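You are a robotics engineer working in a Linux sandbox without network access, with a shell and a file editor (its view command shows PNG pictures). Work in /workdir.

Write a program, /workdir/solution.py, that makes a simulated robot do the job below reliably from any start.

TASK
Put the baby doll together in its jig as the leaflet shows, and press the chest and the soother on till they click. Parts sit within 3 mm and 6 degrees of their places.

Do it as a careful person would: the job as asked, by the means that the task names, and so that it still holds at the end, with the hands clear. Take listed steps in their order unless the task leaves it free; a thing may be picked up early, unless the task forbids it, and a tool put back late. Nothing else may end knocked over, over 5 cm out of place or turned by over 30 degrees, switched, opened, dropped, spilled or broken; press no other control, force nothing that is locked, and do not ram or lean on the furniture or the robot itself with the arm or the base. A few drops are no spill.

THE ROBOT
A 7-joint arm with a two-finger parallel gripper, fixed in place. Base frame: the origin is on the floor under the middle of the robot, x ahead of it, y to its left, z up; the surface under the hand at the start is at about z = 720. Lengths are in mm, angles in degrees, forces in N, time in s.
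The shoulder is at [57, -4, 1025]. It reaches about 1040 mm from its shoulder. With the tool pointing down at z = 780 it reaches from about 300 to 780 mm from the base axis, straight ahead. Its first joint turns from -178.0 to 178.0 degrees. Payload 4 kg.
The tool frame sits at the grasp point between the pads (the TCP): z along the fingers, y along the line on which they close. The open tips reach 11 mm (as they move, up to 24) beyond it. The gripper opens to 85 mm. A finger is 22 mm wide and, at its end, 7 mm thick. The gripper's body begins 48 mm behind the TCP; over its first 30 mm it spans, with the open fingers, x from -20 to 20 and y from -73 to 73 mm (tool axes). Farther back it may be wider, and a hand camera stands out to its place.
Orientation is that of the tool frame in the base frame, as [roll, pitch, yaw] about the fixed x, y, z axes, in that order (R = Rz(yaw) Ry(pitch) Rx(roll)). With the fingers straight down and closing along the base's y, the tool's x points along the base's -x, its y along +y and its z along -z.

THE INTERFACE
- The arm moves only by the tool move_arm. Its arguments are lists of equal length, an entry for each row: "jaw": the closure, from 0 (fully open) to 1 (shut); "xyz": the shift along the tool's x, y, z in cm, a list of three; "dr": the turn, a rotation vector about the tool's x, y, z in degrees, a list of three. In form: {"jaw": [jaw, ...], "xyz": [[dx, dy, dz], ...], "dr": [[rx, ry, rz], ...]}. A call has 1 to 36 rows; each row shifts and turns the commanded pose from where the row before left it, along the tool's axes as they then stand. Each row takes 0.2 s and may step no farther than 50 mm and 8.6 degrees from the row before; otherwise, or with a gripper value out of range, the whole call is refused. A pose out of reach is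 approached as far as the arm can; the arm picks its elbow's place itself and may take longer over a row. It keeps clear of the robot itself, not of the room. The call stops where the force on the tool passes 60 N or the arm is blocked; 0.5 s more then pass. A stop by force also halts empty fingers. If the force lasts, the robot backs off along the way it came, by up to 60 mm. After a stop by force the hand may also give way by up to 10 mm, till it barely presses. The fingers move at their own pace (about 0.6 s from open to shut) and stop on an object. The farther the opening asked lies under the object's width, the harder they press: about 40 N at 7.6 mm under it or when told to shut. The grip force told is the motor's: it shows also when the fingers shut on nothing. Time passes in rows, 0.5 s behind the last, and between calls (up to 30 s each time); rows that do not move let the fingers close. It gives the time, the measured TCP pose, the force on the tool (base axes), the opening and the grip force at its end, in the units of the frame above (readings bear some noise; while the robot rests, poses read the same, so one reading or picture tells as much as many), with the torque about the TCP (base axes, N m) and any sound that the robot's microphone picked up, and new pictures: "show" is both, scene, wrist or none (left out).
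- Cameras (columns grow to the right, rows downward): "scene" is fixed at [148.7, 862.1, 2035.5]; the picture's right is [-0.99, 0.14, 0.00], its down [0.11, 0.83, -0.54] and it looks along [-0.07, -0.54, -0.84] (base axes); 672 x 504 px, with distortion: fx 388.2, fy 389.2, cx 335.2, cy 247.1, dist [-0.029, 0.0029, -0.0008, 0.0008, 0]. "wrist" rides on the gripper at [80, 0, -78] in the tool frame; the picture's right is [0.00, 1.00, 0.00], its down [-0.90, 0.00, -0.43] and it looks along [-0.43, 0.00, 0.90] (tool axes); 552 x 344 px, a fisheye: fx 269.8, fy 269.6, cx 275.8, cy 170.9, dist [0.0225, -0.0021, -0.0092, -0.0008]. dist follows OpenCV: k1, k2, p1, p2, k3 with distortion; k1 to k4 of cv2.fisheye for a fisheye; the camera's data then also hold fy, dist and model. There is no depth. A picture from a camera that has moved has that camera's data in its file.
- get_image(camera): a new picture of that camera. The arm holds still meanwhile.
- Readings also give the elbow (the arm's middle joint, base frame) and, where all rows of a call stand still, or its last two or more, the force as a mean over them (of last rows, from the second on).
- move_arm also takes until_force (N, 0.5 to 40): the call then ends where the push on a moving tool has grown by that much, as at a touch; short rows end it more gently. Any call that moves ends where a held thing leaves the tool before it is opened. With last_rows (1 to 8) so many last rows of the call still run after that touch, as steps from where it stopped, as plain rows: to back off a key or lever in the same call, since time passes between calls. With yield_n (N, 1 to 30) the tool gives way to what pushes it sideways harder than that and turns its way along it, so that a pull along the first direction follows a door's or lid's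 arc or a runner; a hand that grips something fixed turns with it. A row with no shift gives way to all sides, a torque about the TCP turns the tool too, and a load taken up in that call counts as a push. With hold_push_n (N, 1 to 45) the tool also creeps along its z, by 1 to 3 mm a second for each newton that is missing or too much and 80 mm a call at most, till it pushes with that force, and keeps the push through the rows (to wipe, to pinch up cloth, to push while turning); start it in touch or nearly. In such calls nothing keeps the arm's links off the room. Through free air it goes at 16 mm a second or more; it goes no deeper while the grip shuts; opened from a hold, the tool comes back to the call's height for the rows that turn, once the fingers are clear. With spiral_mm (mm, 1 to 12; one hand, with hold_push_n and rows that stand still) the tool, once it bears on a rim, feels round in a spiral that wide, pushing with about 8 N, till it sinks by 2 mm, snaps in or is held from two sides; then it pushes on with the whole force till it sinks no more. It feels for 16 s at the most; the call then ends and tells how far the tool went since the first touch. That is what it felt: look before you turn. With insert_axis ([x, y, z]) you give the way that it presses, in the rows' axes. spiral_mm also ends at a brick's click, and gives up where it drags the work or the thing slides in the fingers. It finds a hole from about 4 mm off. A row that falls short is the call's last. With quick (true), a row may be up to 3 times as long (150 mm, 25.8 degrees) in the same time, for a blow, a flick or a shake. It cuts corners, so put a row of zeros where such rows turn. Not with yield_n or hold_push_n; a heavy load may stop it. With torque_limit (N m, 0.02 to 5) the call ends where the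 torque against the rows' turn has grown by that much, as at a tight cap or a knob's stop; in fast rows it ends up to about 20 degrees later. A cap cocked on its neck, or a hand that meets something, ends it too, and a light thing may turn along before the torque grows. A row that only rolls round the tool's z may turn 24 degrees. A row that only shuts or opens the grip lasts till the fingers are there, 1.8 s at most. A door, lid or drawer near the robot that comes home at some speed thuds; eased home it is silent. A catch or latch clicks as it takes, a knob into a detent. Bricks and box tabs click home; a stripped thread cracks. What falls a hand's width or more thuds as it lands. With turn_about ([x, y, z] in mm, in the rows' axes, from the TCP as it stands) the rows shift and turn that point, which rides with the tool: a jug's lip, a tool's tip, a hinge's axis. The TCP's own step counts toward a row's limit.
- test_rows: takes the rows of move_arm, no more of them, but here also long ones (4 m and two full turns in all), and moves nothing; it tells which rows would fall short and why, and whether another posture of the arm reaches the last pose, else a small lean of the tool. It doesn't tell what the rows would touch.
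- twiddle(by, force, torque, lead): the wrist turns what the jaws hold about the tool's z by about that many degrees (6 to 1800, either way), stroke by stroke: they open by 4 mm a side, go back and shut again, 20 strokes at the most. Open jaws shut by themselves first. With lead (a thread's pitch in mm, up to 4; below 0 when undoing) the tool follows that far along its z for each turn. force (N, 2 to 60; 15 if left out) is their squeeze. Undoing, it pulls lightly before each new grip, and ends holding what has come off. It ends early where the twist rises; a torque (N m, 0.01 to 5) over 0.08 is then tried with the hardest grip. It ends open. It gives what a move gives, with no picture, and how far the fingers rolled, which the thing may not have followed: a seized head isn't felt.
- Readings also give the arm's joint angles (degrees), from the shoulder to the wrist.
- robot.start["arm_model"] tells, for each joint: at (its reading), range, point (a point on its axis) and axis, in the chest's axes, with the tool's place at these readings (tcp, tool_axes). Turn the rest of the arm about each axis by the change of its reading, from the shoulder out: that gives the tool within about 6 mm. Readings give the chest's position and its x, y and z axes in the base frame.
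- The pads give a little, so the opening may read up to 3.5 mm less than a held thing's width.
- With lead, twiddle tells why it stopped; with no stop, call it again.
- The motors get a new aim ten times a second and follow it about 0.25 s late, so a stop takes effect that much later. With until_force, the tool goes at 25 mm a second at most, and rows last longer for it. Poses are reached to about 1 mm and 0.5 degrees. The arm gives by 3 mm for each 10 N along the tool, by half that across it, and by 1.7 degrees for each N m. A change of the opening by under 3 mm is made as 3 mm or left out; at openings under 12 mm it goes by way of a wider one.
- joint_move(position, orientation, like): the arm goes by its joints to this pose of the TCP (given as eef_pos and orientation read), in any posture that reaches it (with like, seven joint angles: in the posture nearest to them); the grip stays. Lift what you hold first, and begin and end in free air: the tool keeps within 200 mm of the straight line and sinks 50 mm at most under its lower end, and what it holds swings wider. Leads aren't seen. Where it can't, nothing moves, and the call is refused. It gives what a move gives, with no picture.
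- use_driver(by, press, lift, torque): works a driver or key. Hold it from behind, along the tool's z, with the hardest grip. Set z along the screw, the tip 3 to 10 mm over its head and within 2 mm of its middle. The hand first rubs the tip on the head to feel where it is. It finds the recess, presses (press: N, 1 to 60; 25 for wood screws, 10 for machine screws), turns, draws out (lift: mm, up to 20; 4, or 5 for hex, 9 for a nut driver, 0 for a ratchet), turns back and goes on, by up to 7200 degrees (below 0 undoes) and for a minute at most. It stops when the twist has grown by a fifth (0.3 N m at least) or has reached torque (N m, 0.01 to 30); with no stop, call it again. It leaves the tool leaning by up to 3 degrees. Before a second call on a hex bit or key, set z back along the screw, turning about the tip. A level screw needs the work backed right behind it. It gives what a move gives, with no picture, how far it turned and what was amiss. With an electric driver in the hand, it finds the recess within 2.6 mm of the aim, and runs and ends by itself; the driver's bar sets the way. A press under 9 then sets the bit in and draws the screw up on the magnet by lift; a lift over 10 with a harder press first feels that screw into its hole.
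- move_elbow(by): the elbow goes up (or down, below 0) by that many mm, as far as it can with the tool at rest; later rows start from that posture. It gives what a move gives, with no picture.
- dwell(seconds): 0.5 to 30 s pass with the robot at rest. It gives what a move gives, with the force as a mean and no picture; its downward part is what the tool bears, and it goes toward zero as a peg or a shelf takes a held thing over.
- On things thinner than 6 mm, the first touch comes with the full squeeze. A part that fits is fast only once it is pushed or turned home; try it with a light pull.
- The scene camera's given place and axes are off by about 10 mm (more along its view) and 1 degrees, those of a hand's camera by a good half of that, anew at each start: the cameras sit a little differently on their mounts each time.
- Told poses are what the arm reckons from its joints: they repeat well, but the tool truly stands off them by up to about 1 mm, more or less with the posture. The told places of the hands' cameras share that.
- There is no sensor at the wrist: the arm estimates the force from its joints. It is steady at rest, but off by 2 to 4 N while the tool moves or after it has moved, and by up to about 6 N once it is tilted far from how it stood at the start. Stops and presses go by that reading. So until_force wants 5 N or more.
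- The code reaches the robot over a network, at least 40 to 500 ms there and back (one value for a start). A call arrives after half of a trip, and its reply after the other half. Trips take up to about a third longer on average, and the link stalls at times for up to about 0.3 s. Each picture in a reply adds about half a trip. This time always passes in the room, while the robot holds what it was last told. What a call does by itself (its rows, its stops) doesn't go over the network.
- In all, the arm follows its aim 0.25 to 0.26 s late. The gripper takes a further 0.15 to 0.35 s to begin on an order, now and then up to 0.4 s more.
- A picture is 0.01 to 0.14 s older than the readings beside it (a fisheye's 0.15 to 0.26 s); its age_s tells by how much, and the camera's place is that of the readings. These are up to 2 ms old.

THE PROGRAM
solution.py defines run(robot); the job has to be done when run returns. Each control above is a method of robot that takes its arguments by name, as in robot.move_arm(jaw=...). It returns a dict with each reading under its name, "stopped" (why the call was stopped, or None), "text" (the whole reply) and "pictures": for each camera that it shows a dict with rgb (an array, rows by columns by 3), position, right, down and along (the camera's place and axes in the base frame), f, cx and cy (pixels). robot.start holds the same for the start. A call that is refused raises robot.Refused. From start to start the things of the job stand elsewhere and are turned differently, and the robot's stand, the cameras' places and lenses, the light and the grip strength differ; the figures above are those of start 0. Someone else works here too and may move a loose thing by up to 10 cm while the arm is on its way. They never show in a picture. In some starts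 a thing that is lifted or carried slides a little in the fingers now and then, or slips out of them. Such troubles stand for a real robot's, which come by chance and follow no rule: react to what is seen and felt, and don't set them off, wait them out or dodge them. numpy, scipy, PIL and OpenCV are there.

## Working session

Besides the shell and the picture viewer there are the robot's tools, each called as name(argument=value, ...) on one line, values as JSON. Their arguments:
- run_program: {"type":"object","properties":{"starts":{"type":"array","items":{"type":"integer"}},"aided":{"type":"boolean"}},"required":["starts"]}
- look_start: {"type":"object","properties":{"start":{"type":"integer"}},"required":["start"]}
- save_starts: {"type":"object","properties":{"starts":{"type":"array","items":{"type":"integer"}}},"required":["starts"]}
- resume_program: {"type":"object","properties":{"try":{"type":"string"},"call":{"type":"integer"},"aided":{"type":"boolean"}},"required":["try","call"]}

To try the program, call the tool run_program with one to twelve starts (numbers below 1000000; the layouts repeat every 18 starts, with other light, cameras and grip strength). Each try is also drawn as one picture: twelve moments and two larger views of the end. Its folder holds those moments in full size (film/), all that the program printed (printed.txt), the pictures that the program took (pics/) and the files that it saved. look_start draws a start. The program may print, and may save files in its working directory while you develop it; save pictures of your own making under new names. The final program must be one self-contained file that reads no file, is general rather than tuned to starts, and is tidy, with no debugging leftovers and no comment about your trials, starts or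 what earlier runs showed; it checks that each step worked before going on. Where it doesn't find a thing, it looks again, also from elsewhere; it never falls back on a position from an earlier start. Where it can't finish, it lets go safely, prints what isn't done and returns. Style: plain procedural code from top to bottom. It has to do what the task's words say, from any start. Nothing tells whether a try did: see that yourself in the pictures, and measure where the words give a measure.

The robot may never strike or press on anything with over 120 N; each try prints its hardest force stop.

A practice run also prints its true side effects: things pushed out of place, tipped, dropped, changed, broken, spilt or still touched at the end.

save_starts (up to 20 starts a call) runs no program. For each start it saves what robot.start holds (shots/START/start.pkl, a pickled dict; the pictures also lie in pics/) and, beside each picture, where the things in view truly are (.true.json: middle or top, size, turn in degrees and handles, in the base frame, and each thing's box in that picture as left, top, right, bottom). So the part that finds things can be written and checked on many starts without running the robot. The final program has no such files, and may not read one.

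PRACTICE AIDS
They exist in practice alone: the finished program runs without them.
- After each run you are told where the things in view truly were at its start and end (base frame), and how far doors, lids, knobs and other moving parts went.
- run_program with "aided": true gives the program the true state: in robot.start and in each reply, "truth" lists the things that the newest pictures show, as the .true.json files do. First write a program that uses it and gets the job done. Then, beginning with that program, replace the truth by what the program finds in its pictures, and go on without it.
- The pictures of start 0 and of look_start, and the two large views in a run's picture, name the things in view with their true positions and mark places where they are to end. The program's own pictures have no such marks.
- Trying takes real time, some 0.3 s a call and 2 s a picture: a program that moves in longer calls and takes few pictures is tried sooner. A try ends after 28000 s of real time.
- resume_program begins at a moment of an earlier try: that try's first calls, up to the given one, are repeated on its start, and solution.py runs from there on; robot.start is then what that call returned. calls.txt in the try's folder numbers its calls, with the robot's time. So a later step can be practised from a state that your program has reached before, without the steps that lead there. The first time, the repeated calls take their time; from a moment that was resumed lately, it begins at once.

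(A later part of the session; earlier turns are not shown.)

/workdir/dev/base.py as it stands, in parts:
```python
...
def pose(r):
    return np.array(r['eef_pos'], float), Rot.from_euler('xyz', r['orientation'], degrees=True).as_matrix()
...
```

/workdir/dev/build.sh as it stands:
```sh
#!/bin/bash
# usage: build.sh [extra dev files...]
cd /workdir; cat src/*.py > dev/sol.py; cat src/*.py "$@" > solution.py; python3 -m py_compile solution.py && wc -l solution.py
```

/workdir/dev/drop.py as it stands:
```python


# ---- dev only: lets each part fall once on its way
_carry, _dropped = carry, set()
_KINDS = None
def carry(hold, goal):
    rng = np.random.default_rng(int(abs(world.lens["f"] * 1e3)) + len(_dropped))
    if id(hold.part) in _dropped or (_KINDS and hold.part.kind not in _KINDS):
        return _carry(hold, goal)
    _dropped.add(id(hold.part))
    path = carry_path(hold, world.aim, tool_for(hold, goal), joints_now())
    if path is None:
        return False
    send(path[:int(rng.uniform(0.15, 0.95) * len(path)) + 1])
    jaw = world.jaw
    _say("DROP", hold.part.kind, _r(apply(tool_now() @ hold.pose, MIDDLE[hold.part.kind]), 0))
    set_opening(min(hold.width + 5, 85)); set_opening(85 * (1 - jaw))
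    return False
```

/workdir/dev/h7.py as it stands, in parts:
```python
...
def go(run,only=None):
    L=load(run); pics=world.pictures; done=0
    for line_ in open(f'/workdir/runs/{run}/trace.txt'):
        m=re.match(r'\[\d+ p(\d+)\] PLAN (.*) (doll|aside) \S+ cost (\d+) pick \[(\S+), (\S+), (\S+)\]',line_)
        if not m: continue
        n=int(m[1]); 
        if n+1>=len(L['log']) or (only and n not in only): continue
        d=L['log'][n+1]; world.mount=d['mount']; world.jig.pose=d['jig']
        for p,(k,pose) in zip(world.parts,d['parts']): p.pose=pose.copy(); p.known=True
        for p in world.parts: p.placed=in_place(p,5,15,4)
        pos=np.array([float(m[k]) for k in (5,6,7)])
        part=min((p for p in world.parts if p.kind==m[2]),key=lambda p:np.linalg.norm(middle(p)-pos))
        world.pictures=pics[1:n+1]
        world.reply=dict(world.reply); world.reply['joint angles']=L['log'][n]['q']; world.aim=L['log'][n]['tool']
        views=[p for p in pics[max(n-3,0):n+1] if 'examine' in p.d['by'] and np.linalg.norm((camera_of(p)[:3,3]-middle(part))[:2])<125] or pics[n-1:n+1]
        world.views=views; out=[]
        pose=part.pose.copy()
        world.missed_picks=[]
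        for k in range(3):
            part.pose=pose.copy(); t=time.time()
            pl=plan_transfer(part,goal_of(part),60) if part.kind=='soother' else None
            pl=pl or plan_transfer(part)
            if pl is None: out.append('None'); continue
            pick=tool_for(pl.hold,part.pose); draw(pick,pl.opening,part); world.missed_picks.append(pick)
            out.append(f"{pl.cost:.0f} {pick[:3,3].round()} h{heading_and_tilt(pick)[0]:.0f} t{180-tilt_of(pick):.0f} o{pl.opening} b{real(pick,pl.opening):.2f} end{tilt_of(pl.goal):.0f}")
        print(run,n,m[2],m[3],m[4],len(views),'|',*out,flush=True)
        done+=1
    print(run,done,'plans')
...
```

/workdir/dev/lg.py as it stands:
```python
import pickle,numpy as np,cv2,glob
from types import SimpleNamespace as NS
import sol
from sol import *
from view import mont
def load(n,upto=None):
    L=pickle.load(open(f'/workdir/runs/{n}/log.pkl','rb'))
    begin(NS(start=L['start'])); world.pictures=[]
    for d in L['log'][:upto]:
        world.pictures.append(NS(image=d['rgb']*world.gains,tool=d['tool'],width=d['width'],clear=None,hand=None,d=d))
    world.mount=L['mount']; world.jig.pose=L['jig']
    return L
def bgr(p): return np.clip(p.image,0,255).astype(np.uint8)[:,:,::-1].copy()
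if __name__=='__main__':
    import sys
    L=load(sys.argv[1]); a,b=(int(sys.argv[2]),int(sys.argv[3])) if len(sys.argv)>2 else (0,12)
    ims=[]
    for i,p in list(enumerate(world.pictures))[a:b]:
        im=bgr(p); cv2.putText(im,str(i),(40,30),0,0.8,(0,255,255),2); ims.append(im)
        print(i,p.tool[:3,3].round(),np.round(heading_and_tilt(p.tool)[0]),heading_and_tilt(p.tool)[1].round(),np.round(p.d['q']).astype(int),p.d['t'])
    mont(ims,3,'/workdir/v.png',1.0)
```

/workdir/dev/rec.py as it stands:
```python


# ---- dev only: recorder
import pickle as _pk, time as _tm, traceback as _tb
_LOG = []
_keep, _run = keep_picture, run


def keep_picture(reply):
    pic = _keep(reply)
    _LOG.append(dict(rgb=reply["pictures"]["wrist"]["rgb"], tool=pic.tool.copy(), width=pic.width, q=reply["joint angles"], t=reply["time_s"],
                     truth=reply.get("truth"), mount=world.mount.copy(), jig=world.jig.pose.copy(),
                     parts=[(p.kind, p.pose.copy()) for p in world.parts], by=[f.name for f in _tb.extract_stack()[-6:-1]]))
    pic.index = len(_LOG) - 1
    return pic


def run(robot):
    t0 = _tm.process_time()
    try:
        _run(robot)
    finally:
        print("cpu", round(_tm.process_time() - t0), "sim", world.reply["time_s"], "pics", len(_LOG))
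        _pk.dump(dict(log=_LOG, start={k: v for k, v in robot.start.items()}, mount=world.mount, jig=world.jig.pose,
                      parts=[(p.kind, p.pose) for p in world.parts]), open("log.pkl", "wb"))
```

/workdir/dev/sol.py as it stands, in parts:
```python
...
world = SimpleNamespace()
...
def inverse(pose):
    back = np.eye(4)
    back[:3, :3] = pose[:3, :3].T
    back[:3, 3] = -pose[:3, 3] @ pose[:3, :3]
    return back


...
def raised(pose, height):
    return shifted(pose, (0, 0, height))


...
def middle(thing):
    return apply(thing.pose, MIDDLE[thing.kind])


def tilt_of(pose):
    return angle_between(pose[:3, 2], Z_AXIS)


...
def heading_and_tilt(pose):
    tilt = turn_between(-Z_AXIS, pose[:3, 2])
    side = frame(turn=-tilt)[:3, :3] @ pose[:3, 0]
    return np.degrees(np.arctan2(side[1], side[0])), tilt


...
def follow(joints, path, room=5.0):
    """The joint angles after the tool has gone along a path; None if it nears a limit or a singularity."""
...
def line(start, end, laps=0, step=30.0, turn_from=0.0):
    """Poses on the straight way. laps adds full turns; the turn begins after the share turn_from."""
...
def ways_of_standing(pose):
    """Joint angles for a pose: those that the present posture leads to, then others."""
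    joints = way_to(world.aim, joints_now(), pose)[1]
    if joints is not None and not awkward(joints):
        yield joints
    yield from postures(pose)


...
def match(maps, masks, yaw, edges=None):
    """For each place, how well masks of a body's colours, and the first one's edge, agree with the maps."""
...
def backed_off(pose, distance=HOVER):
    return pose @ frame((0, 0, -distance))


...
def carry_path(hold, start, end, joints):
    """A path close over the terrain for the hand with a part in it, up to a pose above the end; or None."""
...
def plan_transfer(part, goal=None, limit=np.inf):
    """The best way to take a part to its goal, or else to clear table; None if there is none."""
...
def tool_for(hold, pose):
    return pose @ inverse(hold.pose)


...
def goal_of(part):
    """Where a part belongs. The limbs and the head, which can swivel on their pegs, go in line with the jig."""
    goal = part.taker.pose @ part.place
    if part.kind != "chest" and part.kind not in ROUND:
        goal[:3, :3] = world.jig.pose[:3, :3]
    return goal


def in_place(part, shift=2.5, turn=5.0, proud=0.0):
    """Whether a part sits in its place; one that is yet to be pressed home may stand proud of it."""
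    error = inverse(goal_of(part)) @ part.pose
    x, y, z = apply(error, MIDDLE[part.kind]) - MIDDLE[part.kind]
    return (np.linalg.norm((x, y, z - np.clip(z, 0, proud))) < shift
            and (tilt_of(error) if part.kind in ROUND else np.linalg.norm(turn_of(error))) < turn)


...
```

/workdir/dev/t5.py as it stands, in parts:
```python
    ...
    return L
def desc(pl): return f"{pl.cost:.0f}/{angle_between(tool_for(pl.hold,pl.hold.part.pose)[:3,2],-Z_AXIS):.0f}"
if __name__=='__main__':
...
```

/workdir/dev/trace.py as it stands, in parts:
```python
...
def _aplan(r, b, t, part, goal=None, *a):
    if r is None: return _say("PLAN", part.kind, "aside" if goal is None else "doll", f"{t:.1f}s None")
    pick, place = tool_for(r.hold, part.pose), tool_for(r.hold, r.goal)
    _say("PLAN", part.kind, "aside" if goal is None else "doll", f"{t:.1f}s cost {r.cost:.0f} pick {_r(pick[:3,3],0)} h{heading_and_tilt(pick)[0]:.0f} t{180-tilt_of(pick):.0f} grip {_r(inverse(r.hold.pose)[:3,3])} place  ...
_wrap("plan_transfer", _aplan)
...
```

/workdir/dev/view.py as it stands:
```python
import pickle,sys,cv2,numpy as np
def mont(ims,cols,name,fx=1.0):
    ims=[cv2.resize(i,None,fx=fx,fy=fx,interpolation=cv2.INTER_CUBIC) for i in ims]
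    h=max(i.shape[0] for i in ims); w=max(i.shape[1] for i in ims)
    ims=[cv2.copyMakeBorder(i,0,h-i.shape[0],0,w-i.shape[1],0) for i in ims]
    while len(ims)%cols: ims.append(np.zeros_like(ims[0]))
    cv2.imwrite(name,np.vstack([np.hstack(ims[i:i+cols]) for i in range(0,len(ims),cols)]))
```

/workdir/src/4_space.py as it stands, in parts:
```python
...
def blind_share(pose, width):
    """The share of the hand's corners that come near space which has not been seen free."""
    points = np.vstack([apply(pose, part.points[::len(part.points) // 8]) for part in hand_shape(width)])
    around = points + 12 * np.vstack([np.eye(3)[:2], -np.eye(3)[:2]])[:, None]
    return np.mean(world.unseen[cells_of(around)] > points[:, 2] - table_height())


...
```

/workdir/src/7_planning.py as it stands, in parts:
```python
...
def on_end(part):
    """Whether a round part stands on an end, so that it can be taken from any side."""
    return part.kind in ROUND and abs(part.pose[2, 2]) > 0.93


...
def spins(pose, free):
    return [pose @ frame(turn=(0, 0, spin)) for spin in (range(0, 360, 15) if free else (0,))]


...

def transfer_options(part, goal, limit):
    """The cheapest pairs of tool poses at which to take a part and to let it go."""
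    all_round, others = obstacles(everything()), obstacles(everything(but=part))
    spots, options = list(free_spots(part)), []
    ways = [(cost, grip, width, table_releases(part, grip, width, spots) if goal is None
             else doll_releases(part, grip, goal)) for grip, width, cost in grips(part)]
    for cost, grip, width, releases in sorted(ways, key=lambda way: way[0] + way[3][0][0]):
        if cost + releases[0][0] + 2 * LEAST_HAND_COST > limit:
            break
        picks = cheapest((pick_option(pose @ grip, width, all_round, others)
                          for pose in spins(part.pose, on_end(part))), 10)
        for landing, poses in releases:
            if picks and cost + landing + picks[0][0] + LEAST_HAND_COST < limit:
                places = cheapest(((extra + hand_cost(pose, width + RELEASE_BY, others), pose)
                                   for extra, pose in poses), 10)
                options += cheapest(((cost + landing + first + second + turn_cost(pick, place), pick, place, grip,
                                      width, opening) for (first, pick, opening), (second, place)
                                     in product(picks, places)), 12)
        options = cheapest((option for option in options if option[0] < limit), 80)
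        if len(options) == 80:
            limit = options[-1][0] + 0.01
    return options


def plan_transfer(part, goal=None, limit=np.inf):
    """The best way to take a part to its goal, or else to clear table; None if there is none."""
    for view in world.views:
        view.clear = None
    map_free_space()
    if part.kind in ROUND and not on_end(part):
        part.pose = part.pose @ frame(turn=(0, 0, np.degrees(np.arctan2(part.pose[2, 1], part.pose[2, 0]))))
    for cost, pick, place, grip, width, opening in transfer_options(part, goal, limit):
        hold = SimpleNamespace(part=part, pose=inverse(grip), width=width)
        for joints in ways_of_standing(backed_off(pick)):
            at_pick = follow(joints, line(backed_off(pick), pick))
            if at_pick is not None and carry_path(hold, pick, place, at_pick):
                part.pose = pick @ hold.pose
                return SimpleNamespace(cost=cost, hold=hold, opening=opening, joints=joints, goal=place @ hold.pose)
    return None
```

View /workdir/v.png

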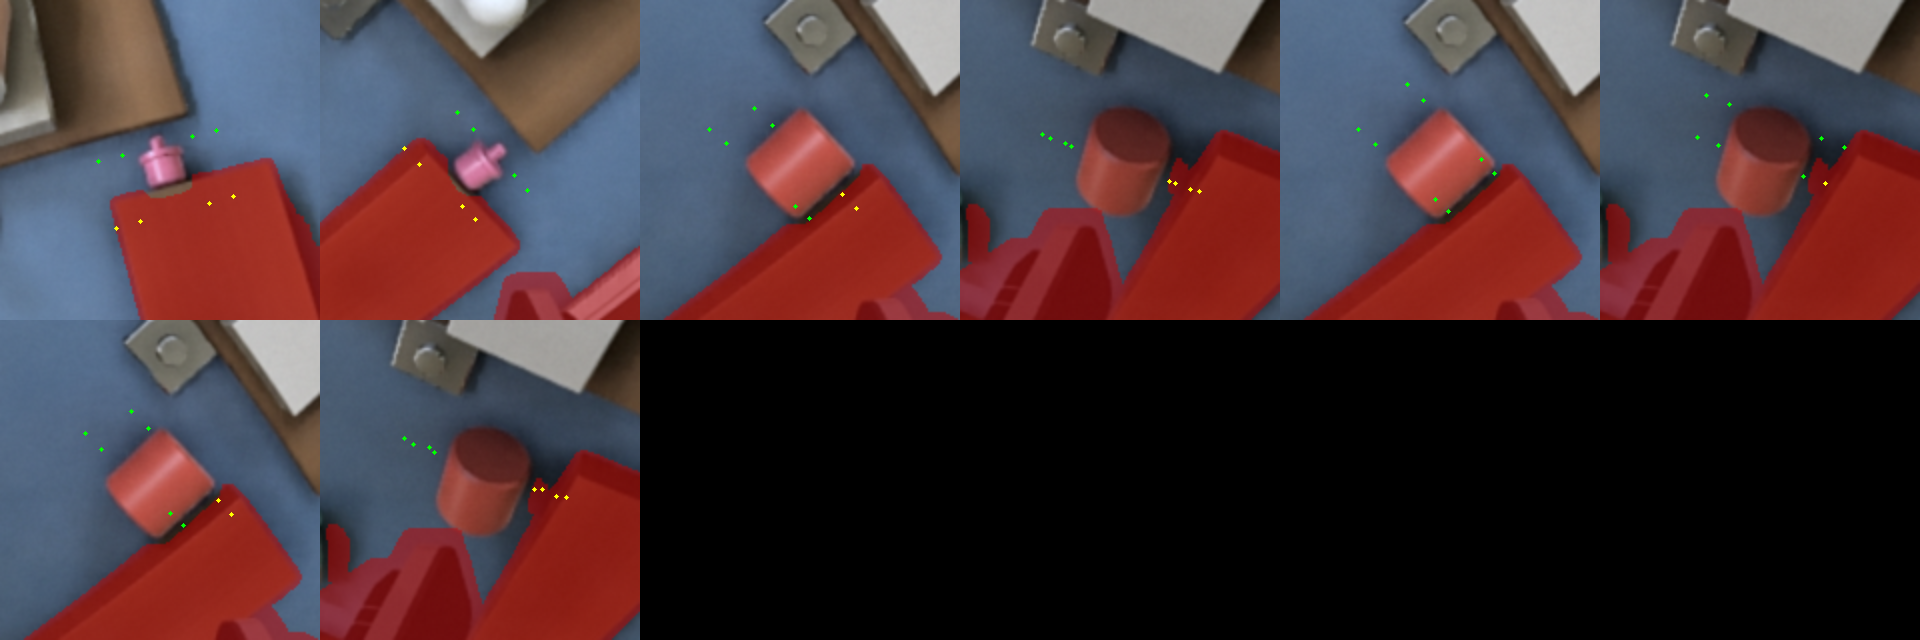

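```bash
cd /workdir/dev; cat > h8.py <<'E'
import sys; sys.argv=['x']
exec(open('h7.py').read().split("for a in sys.argv")[0])
_to=sol.transfer_options
def to(part,goal,limit):
    o=_to(part,goal,limit); print('options',goal is not None,len(o))
    seen=set()
    for cost,pick,place,grip,width,opening in o:
        key=(pick[:3,3].round().tobytes(),round(180-tilt_of(place)))
        if key in seen: continue
        seen.add(key)
        hold=NS(part=part,pose=inverse(grip),width=width)
        js=list(ways_of_standing(backed_off(pick))); ap=[follow(j,line(backed_off(pick),pick)) for j in js]
        print('  ',round(cost),pick[:3,3].round(),f"h{heading_and_tilt(pick)[0]:.0f} t{180-tilt_of(pick):.0f}",place[:3,3].round(),f"h{heading_and_tilt(place)[0]:.0f} t{180-tilt_of(place):.0f}",len(js),[bool(a is not None and carry_path(hold,pick,place,a)) for a in ap],round(blind_share(raised(pick,8),round(width)),2))
        if len(seen)>7: break
    return o
sol.transfer_options=to
go('018_start21',[311])
E
python3 h8.py
```

```text
options True 0
options False 80
   65 [ 731. -112.  748.] h-90 t29 [ 622. -179.  743.] h-30 t60 0 [] 0.0
   68 [ 731. -114.  747.] h-90 t17 [ 631. -175.  745.] h-60 t60 4 [True, True, True, True] 0.0
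   69 [ 731. -111.  748.] h-90 t17 [ 624. -181.  743.] h-30 t60 4 [True, True, True, True] 0.0
   70 [ 731. -110.  748.] h-90 t29 [ 621. -179.  743.] h-30 t60 0 [] 0.0
   70 [ 731. -110.  749.] h-90 t29 [ 620. -179.  743.] h-30 t60 0 [] 0.0
   71 [ 731. -109.  747.] h-90 t5 [ 633. -177.  743.] h-60 t60 4 [True, True, True, True] 0.0
   71 [ 731. -111.  748.] h-90 t17 [ 640. -175.  746.] h-90 t48 4 [True, True, True, True] 0.0
   71 [ 731. -114.  747.] h-90 t17 [ 640. -176.  748.] h-90 t48 4 [True, True, True, True] 0.0
options True 0
options False 80
   69 [ 731. -112.  748.] h-90 t29 [ 622. -179.  743.] h-30 t60 0 [] 0.0
   71 [ 731. -110.  748.] h-90 t29 [ 621. -179.  743.] h-30 t60 0 [] 0.0
   72 [ 731. -110.  749.] h-90 t29 [ 620. -179.  743.] h-30 t60 0 [] 0.0
   77 [ 731. -107.  748.] h-90 t29 [ 621. -179.  743.] h-30 t60 0 [] 0.0
   77 [ 731. -108.  749.] h-90 t29 [ 620. -179.  743.] h-30 t60 0 [] 0.0
   78 [ 731. -112.  748.] h-90 t29 [ 640. -171.  746.] h-90 t48 0 [] 0.0
   79 [ 731. -108.  748.] h-90 t29 [ 622. -179.  743.] h-30 t60 0 [] 0.0
   79 [ 731. -109.  750.] h-90 t29 [ 620. -178.  743.] h-30 t60 0 [] 0.0
options True 0
options False 80
   69 [ 731. -112.  748.] h-90 t29 [ 622. -179.  743.] h-30 t60 0 [] 0.0
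   71 [ 731. -110.  748.] h-90 t29 [ 621. -179.  743.] h-30 t60 0 [] 0.0
   72 [ 731. -110.  749.] h-90 t29 [ 620. -179.  743.] h-30 t60 0 [] 0.0
   77 [ 731. -107.  748.] h-90 t29 [ 621. -179.  743.] h-30 t60 0 [] 0.0
   77 [ 731. -108.  749.] h-90 t29 [ 620. -179.  743.] h-30 t60 0 [] 0.0
   78 [ 731. -112.  748.] h-90 t29 [ 640. -171.  746.] h-90 t48 0 [] 0.0
   79 [ 731. -108.  748.] h-90 t29 [ 622. -179.  743.] h-30 t60 0 [] 0.0
   79 [ 731. -109.  750.] h-90 t29 [ 620. -178.  743.] h-30 t60 0 [] 0.0
018_start21 311 soother doll 55 2 | 68 [ 731. -114.  747.] h-90 t17 o23 b0.25 end24 None None
018_start21 1 plans
```

```bash
cd /workdir; python3 - <<'E'
def sub(f,a,b):
    s=open(f).read(); assert s.count(a)==1,(f,a,s.count(a)); open(f,'w').write(s.replace(a,b))
f='src/7_planning.py'
sub(f,'''def transfer_options(part, goal, limit):
    """The cheapest pairs of tool poses at which to take a part and to let it go."""
''','''def attitude(pose):
    return tuple(pose[:3, :3].round(2).flat)


def transfer_options(part, goal, limit, barred):
    """The cheapest pairs of tool poses at which to take a part, in no barred attitude, and to let it go."""
''')
sub(f,'''                          for pose in spins(part.pose, on_end(part))), 10)
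''','''                          for pose in spins(part.pose, on_end(part)) if attitude(pose @ grip) not in barred), 10)
''')
s=open(f).read()
a=s.index('    for cost, pick, place, grip, width, opening in transfer_options')
s=s[:a]+'''    barred = set()
    for _ in range(4):
        options = transfer_options(part, goal, limit, barred)
        for cost, pick, place, grip, width, opening in options:
            hold = SimpleNamespace(part=part, pose=inverse(grip), width=width)
            for joints in ways_of_standing(backed_off(pick)):
                at_pick = follow(joints, line(backed_off(pick), pick))
                if at_pick is not None and carry_path(hold, pick, place, at_pick):
                    part.pose = pick @ hold.pose
                    return SimpleNamespace(hold=hold, opening=opening, joints=joints, goal=place @ hold.pose)
            barred.add(attitude(pick))
        if not options:
            break
    return None
'''
s=s.replace('for cost, pick, place, grip, width, opening in options:','for _, pick, place, grip, width, opening in options:')
open(f,'w').write(s)
E
grep -n "\.cost" src/*.py; sed -i 's/ cost {r.cost:.0f}/ cost 0/' dev/trace.py; sed -i 's/{pl.cost:.0f} //' dev/h6.py dev/h7.py; sed -i 's/{pl.cost:.0f}\///' dev/t5.py; dev/build.sh dev/rec.py dev/trace.py; cd dev; sed -i 's/for k in range(3)/for k in range(6)/' h7.py; time python3 h7.py 018_start21:311
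```

```text
2035 solution.py
018_start21 311 soother doll 55 2 | [ 731. -114.  747.] h-90 t17 o23 b0.25 end24 [ 731. -105.  749.] h-90 t17 o23 b0.00 end24 [731. -98. 750.] h-90 t17 o25 b0.00 end36 [ 731. -118.  746.] h-90 t5 o23 b0.25 end38 [ 731. -105.  750.] h-90 t17 o23 b0.00 end24 [ 731. -114.  747.] h-90 t17 o23 b0.25 end24
018_start21 1 plans
real	1m17.091s
user	1m2.295s
sys	0m4.622s
```

View /workdir/v.png

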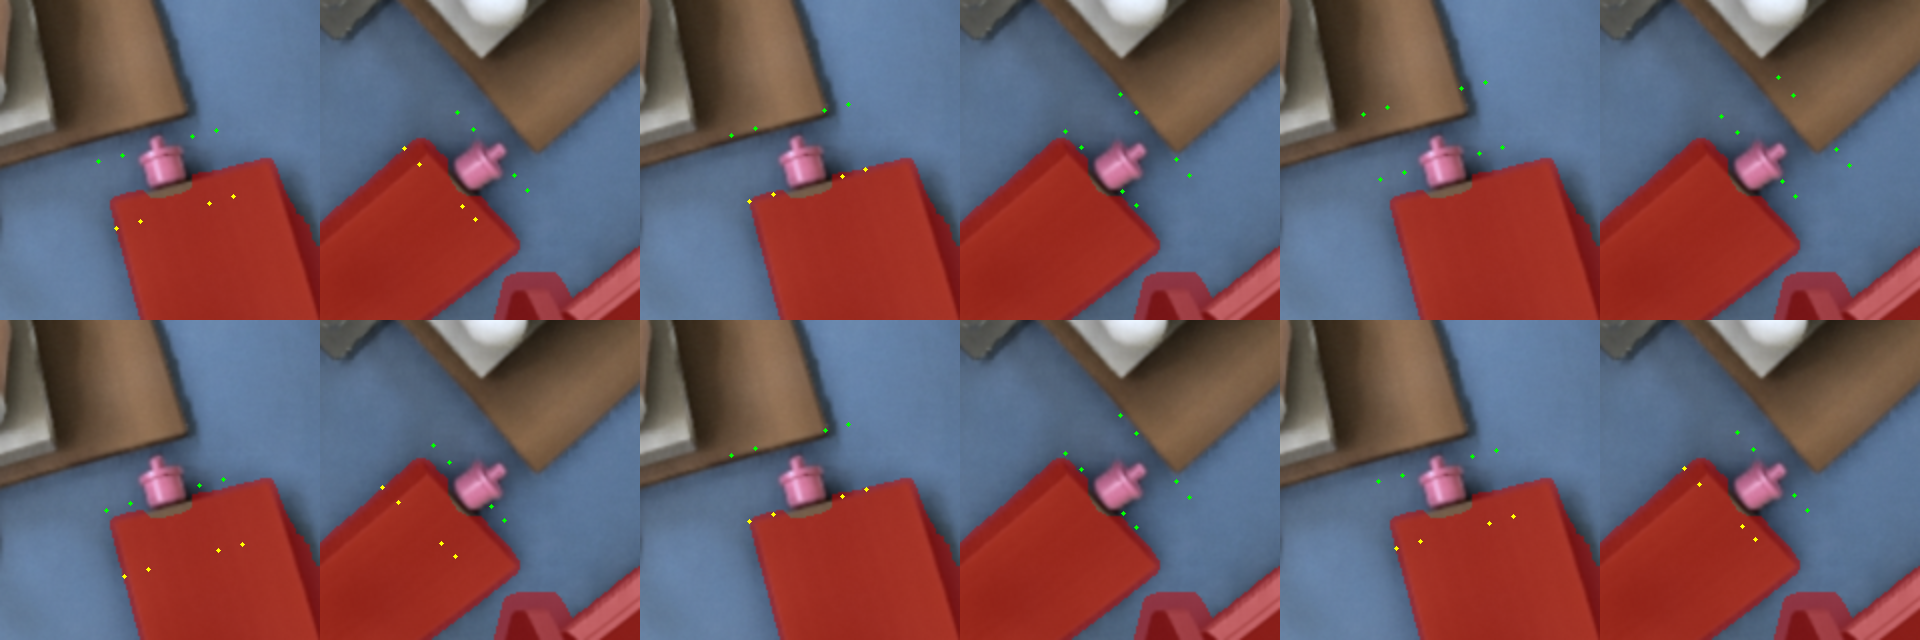

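```bash
cd /workdir/dev; grep -h "PLAN.*None" ../runs/019_*/trace.txt ../runs/016_*/trace.txt ../runs/018_*/trace.txt| awk '{print $4,$5,$6,$7}' | sort | uniq -c | sort -k2 | head -50; cat > h9.py <<'E'
from lg import *
import re,sys,time,sol,glob,os
for f in sorted(glob.glob('/workdir/runs/01[69]_*/trace.txt')):
    run=f.split('/')[-2]; L=None
    for l in open(f):
        m=re.match(r'\[\d+ p(\d+)\] PLAN (.*) (doll|aside) (\S+)s None',l)
        if not m or float(m[4])<0.3 or (m[3]=='doll' and float(m[4])<3): continue
        if L is None: L=load(run); pics=world.pictures
        n=int(m[1])
        if n+1>=len(L['log']): continue
        d=L['log'][n+1]; world.mount=d['mount']; world.jig.pose=d['jig']
        for p,(k,pose) in zip(world.parts,d['parts']): p.pose=pose.copy(); p.known=True
        for p in world.parts: p.placed=in_place(p,5,15,4)
        part=min((p for p in world.parts if p.kind==m[2]),key=lambda p:np.linalg.norm(middle(p)-L['log'][n]['tool'][:3,3]))
        if m[2]=='chest' and m[3]=='aside': part.pose=dict(L['log'][n]['parts'])['chest'].copy()
        world.pictures=pics[1:n+1]; world.views=pics[n-1:n+1]
        world.reply=dict(world.reply); world.reply['joint angles']=L['log'][n]['q']; world.aim=L['log'][n]['tool']
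        t=time.time(); pl=plan_transfer(part,goal_of(part) if m[3]=='doll' else None, 30 if m[3]=='doll' else np.inf)
        o='None'
        if pl: pick=tool_for(pl.hold,part.pose); o=f"{pick[:3,3].round()} h{heading_and_tilt(pick)[0]:.0f} t{180-tilt_of(pick):.0f} grip {inverse(pl.hold.pose)[:3,3].round()} w{pl.hold.width}"
        print(run,l.strip(),'->',o,round(time.time()-t),flush=True)
E
timeout 570 python3 h9.py
```

```text
      1 back doll 0.2s None
      1 back doll 0.3s None
      1 chest aside 0.1s None
      6 chest doll 0.1s None
      1 chest doll 0.2s None
      1 chest doll 0.3s None
      2 head doll 0.1s None
      3 left arm doll 0.1s
      1 left arm doll 0.2s
      1 left arm doll 0.3s
      1 left arm doll 0.4s
      2 right arm doll 0.1s
      2 right arm doll 0.2s
      1 right arm doll 0.3s
     12 soother aside 0.1s None
      1 soother doll 0.2s None
      1 soother doll 1.9s None
      1 soother doll 2.2s None
      1 soother doll 2.3s None
      2 soother doll 2.4s None
      1 soother doll 3.8s None
      2 weight aside 0.1s None
```

```bash
cd /workdir; sed -i 's/^_KINDS = .*/_KINDS = ("soother", "drum", "weight")/' dev/drop.py; dev/build.sh dev/rec.py dev/trace.py dev/drop.py
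```

```text
2053 solution.py
```

run_program(starts=[21,25,112,113,114,115,116,117], aided=true)

```text
start 21: the program ran to its end; ended at 1856 s after 773 calls; force stops 0; side effects: none; picture: runs/020_start21/film.png
truly, at the start (base frame, mm): doll back middle [599.0, 335.0, 732.0], turned 69.0 degrees; right doll leg middle [498.0, -146.0, 736.0], turned -70.0 degrees; right doll arm middle [636.0, 233.0, 729.0], turned 100.0 degrees; left doll leg middle [638.0, -221.0, 736.0], turned -86.0 degrees; left doll arm middle [732.0, 285.0, 729.0], turned 106.0 degrees; doll head middle [465.0, 146.0, 750.0], turned -159.0 degrees; steel weight middle [823.0, -225.0, 733.0], turned -76.0 degrees; steel weight middle [692.0, -111.0, 733.0], turned 174.0 degrees; voice drum middle [765.0, -38.0, 733.0], turned 78.0 degrees; doll chest middle [523.0, 20.0, 728.0], turned 1.0 degrees; soother middle [731.0, -88.0, 728.0], turned -172.0 degrees; leaflet middle [910.0, 67.0, 853.0], turned -90.0 degrees; parts holder middle [738.0, -195.0, 726.0], turned -90.0 degrees
truly, at the end (base frame, mm): doll back middle [659.0, 42.0, 745.0], turned -91.0 degrees; right doll leg middle [639.0, -32.0, 752.0], turned -90.0 degrees; right doll arm middle [611.0, 79.0, 748.0], turned -89.0 degrees; left doll leg middle [678.0, -32.0, 752.0], turned -90.0 degrees; left doll arm middle [707.0, 79.0, 748.0], turned -92.0 degrees; doll head middle [659.0, 110.0, 756.0], turned -90.0 degrees; doll chest middle [659.0, 42.0, 760.0], turned -91.0 degrees; soother middle [718.0, 10.0, 732.0], turned 160.0 degrees; leaflet middle [910.0, 67.0, 853.0], turned -90.0 degrees; parts holder middle [738.0, -195.0, 726.0], turned -90.0 degrees
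Not done: not in place: soother.
cpu 185 sim 1856.4 pics 288

start 25: the program ran to its end; ended at 1416 s after 694 calls; force stops 0; side effects: none; picture: runs/020_start25/film.png
truly, at the start (base frame, mm): doll back middle [388.0, 96.0, 732.0], turned -72.0 degrees; right doll leg middle [472.0, -137.0, 736.0], turned -130.0 degrees; right doll arm middle [496.0, 109.0, 729.0], turned -71.0 degrees; left doll leg middle [651.0, -182.0, 736.0], turned -117.0 degrees; left doll arm middle [677.0, 247.0, 729.0], turned -69.0 degrees; doll head middle [577.0, 262.0, 750.0], turned 6.0 degrees; steel weight middle [606.0, -22.0, 738.0], turned -94.0 degrees; steel weight middle [697.0, -293.0, 733.0], turned 135.0 degrees; voice drum middle [794.0, -332.0, 733.0], turned 59.0 degrees; doll chest middle [742.0, 399.0, 728.0], turned 64.0 degrees; soother middle [582.0, -161.0, 728.0], turned -54.0 degrees; headboard middle [648.0, -345.0, 773.0], turned -90.0 degrees; footboard middle [648.0, -395.0, 773.0], turned -90.0 degrees; spindle middle [618.0, -445.0, 767.0], turned -90.0 degrees; spindle middle [618.0, -491.0, 767.0], turned -90.0 degrees; spindle middle [678.0, -445.0, 767.0], turned -90.0 degrees
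truly, at the end (base frame, mm): doll back middle [658.0, 43.0, 745.0], turned -90.0 degrees; right doll leg middle [639.0, -32.0, 752.0], turned -90.0 degrees; right doll arm middle [611.0, 79.0, 748.0], turned -89.0 degrees; left doll leg middle [678.0, -32.0, 752.0], turned -90.0 degrees; left doll arm middle [706.0, 79.0, 748.0], turned -90.0 degrees; doll head middle [659.0, 111.0, 756.0], turned -91.0 degrees; doll chest middle [658.0, 43.0, 760.0], turned -91.0 degrees; soother middle [659.0, 99.0, 786.0], turned -55.0 degrees; leaflet middle [882.0, 87.0, 853.0], turned -91.0 degrees; parts holder middle [738.0, -197.0, 726.0], turned -90.0 degrees; headboard middle [646.0, -344.0, 773.0], turned -90.0 degrees; footboard middle [646.0, -394.0, 773.0], turned -90.0 degrees
The doll is together; the chest and the soother have clicked.
cpu 117 sim 1416.3 pics 217

start 112: the program ran to its end; ended at 1399 s after 661 calls; force stops 0; side effects: none; picture: runs/020_start112/film.png
truly, at the start (base frame, mm): doll back middle [478.0, 47.0, 732.0], turned 140.0 degrees; right doll leg middle [519.0, -173.0, 736.0], turned -155.0 degrees; right doll arm middle [620.0, 261.0, 729.0], turned -175.0 degrees; left doll leg middle [632.0, -185.0, 736.0], turned -97.0 degrees; left doll arm middle [511.0, 296.0, 729.0], turned -152.0 degrees; doll head middle [723.0, 321.0, 750.0], turned 177.0 degrees; steel weight middle [635.0, -295.0, 733.0], turned -132.0 degrees; steel weight middle [728.0, -145.0, 745.0], turned 171.0 degrees; voice drum middle [698.0, -206.0, 733.0], turned -176.0 degrees; doll chest middle [496.0, 181.0, 728.0], turned -43.0 degrees; soother middle [518.0, -27.0, 728.0], turned 172.0 degrees
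truly, at the end (base frame, mm): doll back middle [658.0, 43.0, 745.0], turned -90.0 degrees; right doll leg middle [519.0, -173.0, 736.0], turned -155.0 degrees; right doll arm middle [620.0, 261.0, 729.0], turned -175.0 degrees; left doll leg middle [480.0, -300.0, 736.0], turned -85.0 degrees; left doll arm middle [511.0, 296.0, 729.0], turned -152.0 degrees; doll head middle [723.0, 321.0, 750.0], turned 177.0 degrees; steel weight middle [669.0, -16.0, 744.0], turned -93.0 degrees; voice drum middle [698.0, -206.0, 733.0], turned -176.0 degrees; doll chest middle [496.0, 181.0, 728.0], turned -43.0 degrees; soother middle [500.0, 10.0, 728.0], turned -172.0 degrees; parts holder middle [743.0, -218.0, 726.0], turned -69.0 degrees; headboard middle [649.0, -345.0, 773.0], turned -90.0 degrees; footboard middle [648.0, -395.0, 773.0], turned -90.0 degrees; peg holder middle [648.0, -416.0, 728.0], turned -90.0 degrees; spindle middle [678.0, -445.0, 767.0], turned -90.0 degrees; leaflet middle [925.0, 58.0, 853.0], turned -89.0 degrees
Not done: not in place: weight, weight, drum, right leg, left leg, right arm, left arm, head, chest, soother.
cpu 138 sim 1398.6 pics 240

start 113: the program ran to its end; ended at 2182 s after 939 calls; force stops 0; side effects: none; picture: runs/020_start113/film.png
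truly, at the start (base frame, mm): doll back middle [390.0, 287.0, 732.0], turned 47.0 degrees; right doll leg middle [393.0, 24.0, 736.0], turned 53.0 degrees; right doll arm middle [455.0, 174.0, 729.0], turned 10.0 degrees; left doll leg middle [616.0, -144.0, 736.0], turned -109.0 degrees; left doll arm middle [787.0, 383.0, 729.0], turned 10.0 degrees; doll head middle [544.0, 51.0, 750.0], turned -62.0 degrees; steel weight middle [773.0, -45.0, 733.0], turned 137.0 degrees; voice drum middle [582.0, -65.0, 733.0], turned 107.0 degrees; doll chest middle [635.0, 322.0, 728.0], turned -54.0 degrees; soother middle [458.0, -256.0, 728.0], turned 83.0 degrees; headboard middle [648.0, -295.0, 773.0], turned -90.0 degrees; footboard middle [648.0, -345.0, 773.0], turned -90.0 degrees; spindle middle [618.0, -395.0, 767.0], turned -90.0 degrees; spindle middle [618.0, -441.0, 767.0], turned -90.0 degrees; peg holder middle [648.0, -366.0, 728.0], turned -90.0 degrees; spindle middle [678.0, -395.0, 767.0], turned -90.0 degrees
truly, at the end (base frame, mm): doll back middle [658.0, 93.0, 745.0], turned -89.0 degrees; right doll leg middle [639.0, 18.0, 752.0], turned -89.0 degrees; right doll arm middle [610.0, 129.0, 748.0], turned -89.0 degrees; left doll leg middle [678.0, 18.0, 752.0], turned -90.0 degrees; left doll arm middle [705.0, 129.0, 748.0], turned -90.0 degrees; doll head middle [657.0, 161.0, 756.0], turned -89.0 degrees; doll chest middle [658.0, 93.0, 760.0], turned -89.0 degrees; soother middle [636.0, 309.0, 727.0], turned 102.0 degrees; leaflet middle [927.0, 85.0, 853.0], turned -90.0 degrees
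Not done: not in place: soother.
cpu 203 sim 2182.4 pics 266

start 114: the program ran to its end; ended at 1249 s after 592 calls; force stops 0; side effects: none; picture: runs/020_start114/film.png
truly, at the start (base frame, mm): doll back middle [563.0, 486.0, 732.0], turned 44.0 degrees; right doll leg middle [494.0, -65.0, 736.0], turned -52.0 degrees; right doll arm middle [778.0, 294.0, 729.0], turned -150.0 degrees; left doll leg middle [637.0, -76.0, 736.0], turned -110.0 degrees; left doll arm middle [533.0, 244.0, 729.0], turned 157.0 degrees; doll head middle [408.0, 320.0, 750.0], turned 30.0 degrees; steel weight middle [676.0, 217.0, 745.0], turned 133.0 degrees; steel weight middle [781.0, 215.0, 733.0], turned 69.0 degrees; voice drum middle [573.0, -100.0, 733.0], turned 13.0 degrees; doll chest middle [696.0, 394.0, 728.0], turned 17.0 degrees; soother middle [657.0, 14.0, 728.0], turned 133.0 degrees
truly, at the end (base frame, mm): doll back middle [658.0, 193.0, 745.0], turned -90.0 degrees; right doll leg middle [639.0, 118.0, 752.0], turned -90.0 degrees; right doll arm middle [611.0, 229.0, 748.0], turned -88.0 degrees; left doll leg middle [678.0, 118.0, 752.0], turned -90.0 degrees; left doll arm middle [706.0, 229.0, 748.0], turned -91.0 degrees; doll head middle [658.0, 261.0, 756.0], turned -89.0 degrees; doll chest middle [658.0, 193.0, 760.0], turned -90.0 degrees; soother middle [658.0, 249.0, 785.0], turned 133.0 degrees; leaflet middle [927.0, 185.0, 853.0], turned -90.0 degrees; parts holder middle [738.0, -45.0, 726.0], turned -90.0 degrees
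The doll is together; the chest and the soother have clicked.
cpu 99 sim 1248.5 pics 195

start 115: the program ran to its end; ended at 1970 s after 902 calls; force stops 1, the hardest at 60 N; side effects: none; picture: runs/020_start115/film.png
truly, at the start (base frame, mm): doll back middle [388.0, 96.0, 732.0], turned -72.0 degrees; right doll leg middle [472.0, -136.0, 736.0], turned -129.0 degrees; right doll arm middle [496.0, 109.0, 729.0], turned -71.0 degrees; left doll leg middle [651.0, -181.0, 736.0], turned -117.0 degrees; left doll arm middle [677.0, 248.0, 729.0], turned -69.0 degrees; doll head middle [576.0, 262.0, 750.0], turned 6.0 degrees; steel weight middle [606.0, -22.0, 738.0], turned -94.0 degrees; steel weight middle [697.0, -293.0, 733.0], turned 135.0 degrees; voice drum middle [794.0, -332.0, 733.0], turned 59.0 degrees; doll chest middle [742.0, 399.0, 728.0], turned 64.0 degrees; soother middle [582.0, -161.0, 728.0], turned -54.0 degrees; headboard middle [648.0, -345.0, 773.0], turned -90.0 degrees; footboard middle [648.0, -395.0, 773.0], turned -90.0 degrees; spindle middle [618.0, -445.0, 767.0], turned -90.0 degrees; parts holder middle [738.0, -195.0, 726.0], turned -90.0 degrees; peg holder middle [648.0, -416.0, 728.0], turned -90.0 degrees
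truly, at the end (base frame, mm): doll back middle [658.0, 43.0, 745.0], turned -90.0 degrees; right doll leg middle [638.0, -31.0, 752.0], turned -90.0 degrees; right doll arm middle [611.0, 80.0, 748.0], turned -89.0 degrees; left doll leg middle [678.0, -32.0, 752.0], turned -90.0 degrees; left doll arm middle [706.0, 79.0, 748.0], turned -91.0 degrees; doll head middle [659.0, 112.0, 756.0], turned -90.0 degrees; doll chest middle [658.0, 43.0, 760.0], turned -90.0 degrees; soother middle [659.0, 100.0, 786.0], turned -17.0 degrees; leaflet middle [882.0, 88.0, 853.0], turned -91.0 degrees; parts holder middle [739.0, -191.0, 726.0], turned -90.0 degrees
The doll is together; the chest and the soother have clicked.
cpu 183 sim 1970.4 pics 279

start 116: the program ran to its end; ended at 1472 s after 677 calls; force stops 0; side effects: none; picture: runs/020_start116/film.png
truly, at the start (base frame, mm): doll back middle [589.0, 155.0, 732.0], turned 51.0 degrees; right doll leg middle [553.0, -250.0, 736.0], turned -67.0 degrees; right doll arm middle [723.0, 173.0, 729.0], turned 175.0 degrees; left doll leg middle [657.0, -334.0, 736.0], turned -77.0 degrees; left doll arm middle [771.0, 62.0, 729.0], turned 174.0 degrees; doll head middle [741.0, 252.0, 750.0], turned -176.0 degrees; steel weight middle [470.0, -151.0, 733.0], turned 138.0 degrees; voice drum middle [739.0, -129.0, 738.0], turned 155.0 degrees; doll chest middle [491.0, -16.0, 728.0], turned 169.0 degrees; soother middle [583.0, -86.0, 734.0], turned 109.0 degrees
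truly, at the end (base frame, mm): doll back middle [658.0, -58.0, 745.0], turned -90.0 degrees; right doll leg middle [638.0, -131.0, 752.0], turned -89.0 degrees; right doll arm middle [611.0, -21.0, 748.0], turned -89.0 degrees; left doll leg middle [678.0, -131.0, 752.0], turned -90.0 degrees; left doll arm middle [706.0, -21.0, 748.0], turned -89.0 degrees; doll head middle [659.0, 10.0, 756.0], turned -90.0 degrees; doll chest middle [658.0, -58.0, 760.0], turned -90.0 degrees; soother middle [659.0, -1.0, 786.0], turned -64.0 degrees; leaflet middle [922.0, -33.0, 853.0], turned -91.0 degrees; parts holder middle [738.0, -295.0, 726.0], turned -90.0 degrees; headboard middle [648.0, -445.0, 773.0], turned -90.0 degrees; footboard middle [648.0, -495.0, 773.0], turned -90.0 degrees
The doll is together; the chest and the soother have clicked.
cpu 128 sim 1472.4 pics 224

start 117: the program ran to its end; ended at 984 s after 423 calls; force stops 0; side effects: none; picture: runs/020_start117/film.png
truly, at the start (base frame, mm): doll back middle [532.0, 381.0, 732.0], turned 34.0 degrees; right doll leg middle [457.0, -170.0, 736.0], turned 16.0 degrees; right doll arm middle [741.0, 324.0, 729.0], turned 85.0 degrees; left doll leg middle [615.0, -142.0, 736.0], turned -64.0 degrees; left doll arm middle [550.0, 64.0, 729.0], turned 114.0 degrees; doll head middle [502.0, -24.0, 750.0], turned -10.0 degrees; steel weight middle [478.0, 65.0, 733.0], turned 104.0 degrees; voice drum middle [780.0, 85.0, 733.0], turned 126.0 degrees; doll chest middle [405.0, 173.0, 728.0], turned 31.0 degrees; soother middle [589.0, 6.0, 734.0], turned 93.0 degrees
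truly, at the end (base frame, mm): doll back middle [658.0, 93.0, 745.0], turned -90.0 degrees; right doll leg middle [457.0, -170.0, 736.0], turned 16.0 degrees; right doll arm middle [741.0, 324.0, 729.0], turned 85.0 degrees; left doll leg middle [610.0, -160.0, 736.0], turned -55.0 degrees; left doll arm middle [550.0, 68.0, 729.0], turned 114.0 degrees; doll head middle [502.0, -24.0, 750.0], turned -10.0 degrees; steel weight middle [393.0, 27.0, 728.0], turned 7.0 degrees; steel weight middle [670.0, 78.0, 749.0], turned -50.0 degrees; voice drum middle [780.0, 85.0, 733.0], turned 126.0 degrees; doll chest middle [421.0, 84.0, 728.0], turned 33.0 degrees; soother middle [522.0, 90.0, 727.0], turned 99.0 degrees; parts holder middle [738.0, -145.0, 726.0], turned -90.0 degrees; headboard middle [648.0, -295.0, 773.0], turned -90.0 degrees; footboard middle [648.0, -345.0, 773.0], turned -90.0 degrees; peg holder middle [648.0, -366.0, 728.0], turned -90.0 degrees; spindle middle [618.0, -395.0, 767.0], turned -90.0 degrees
Not done: not in place: weight, drum, right leg, left leg, right arm, left arm, head, chest, soother.
cpu 111 sim 983.4 pics 170
```

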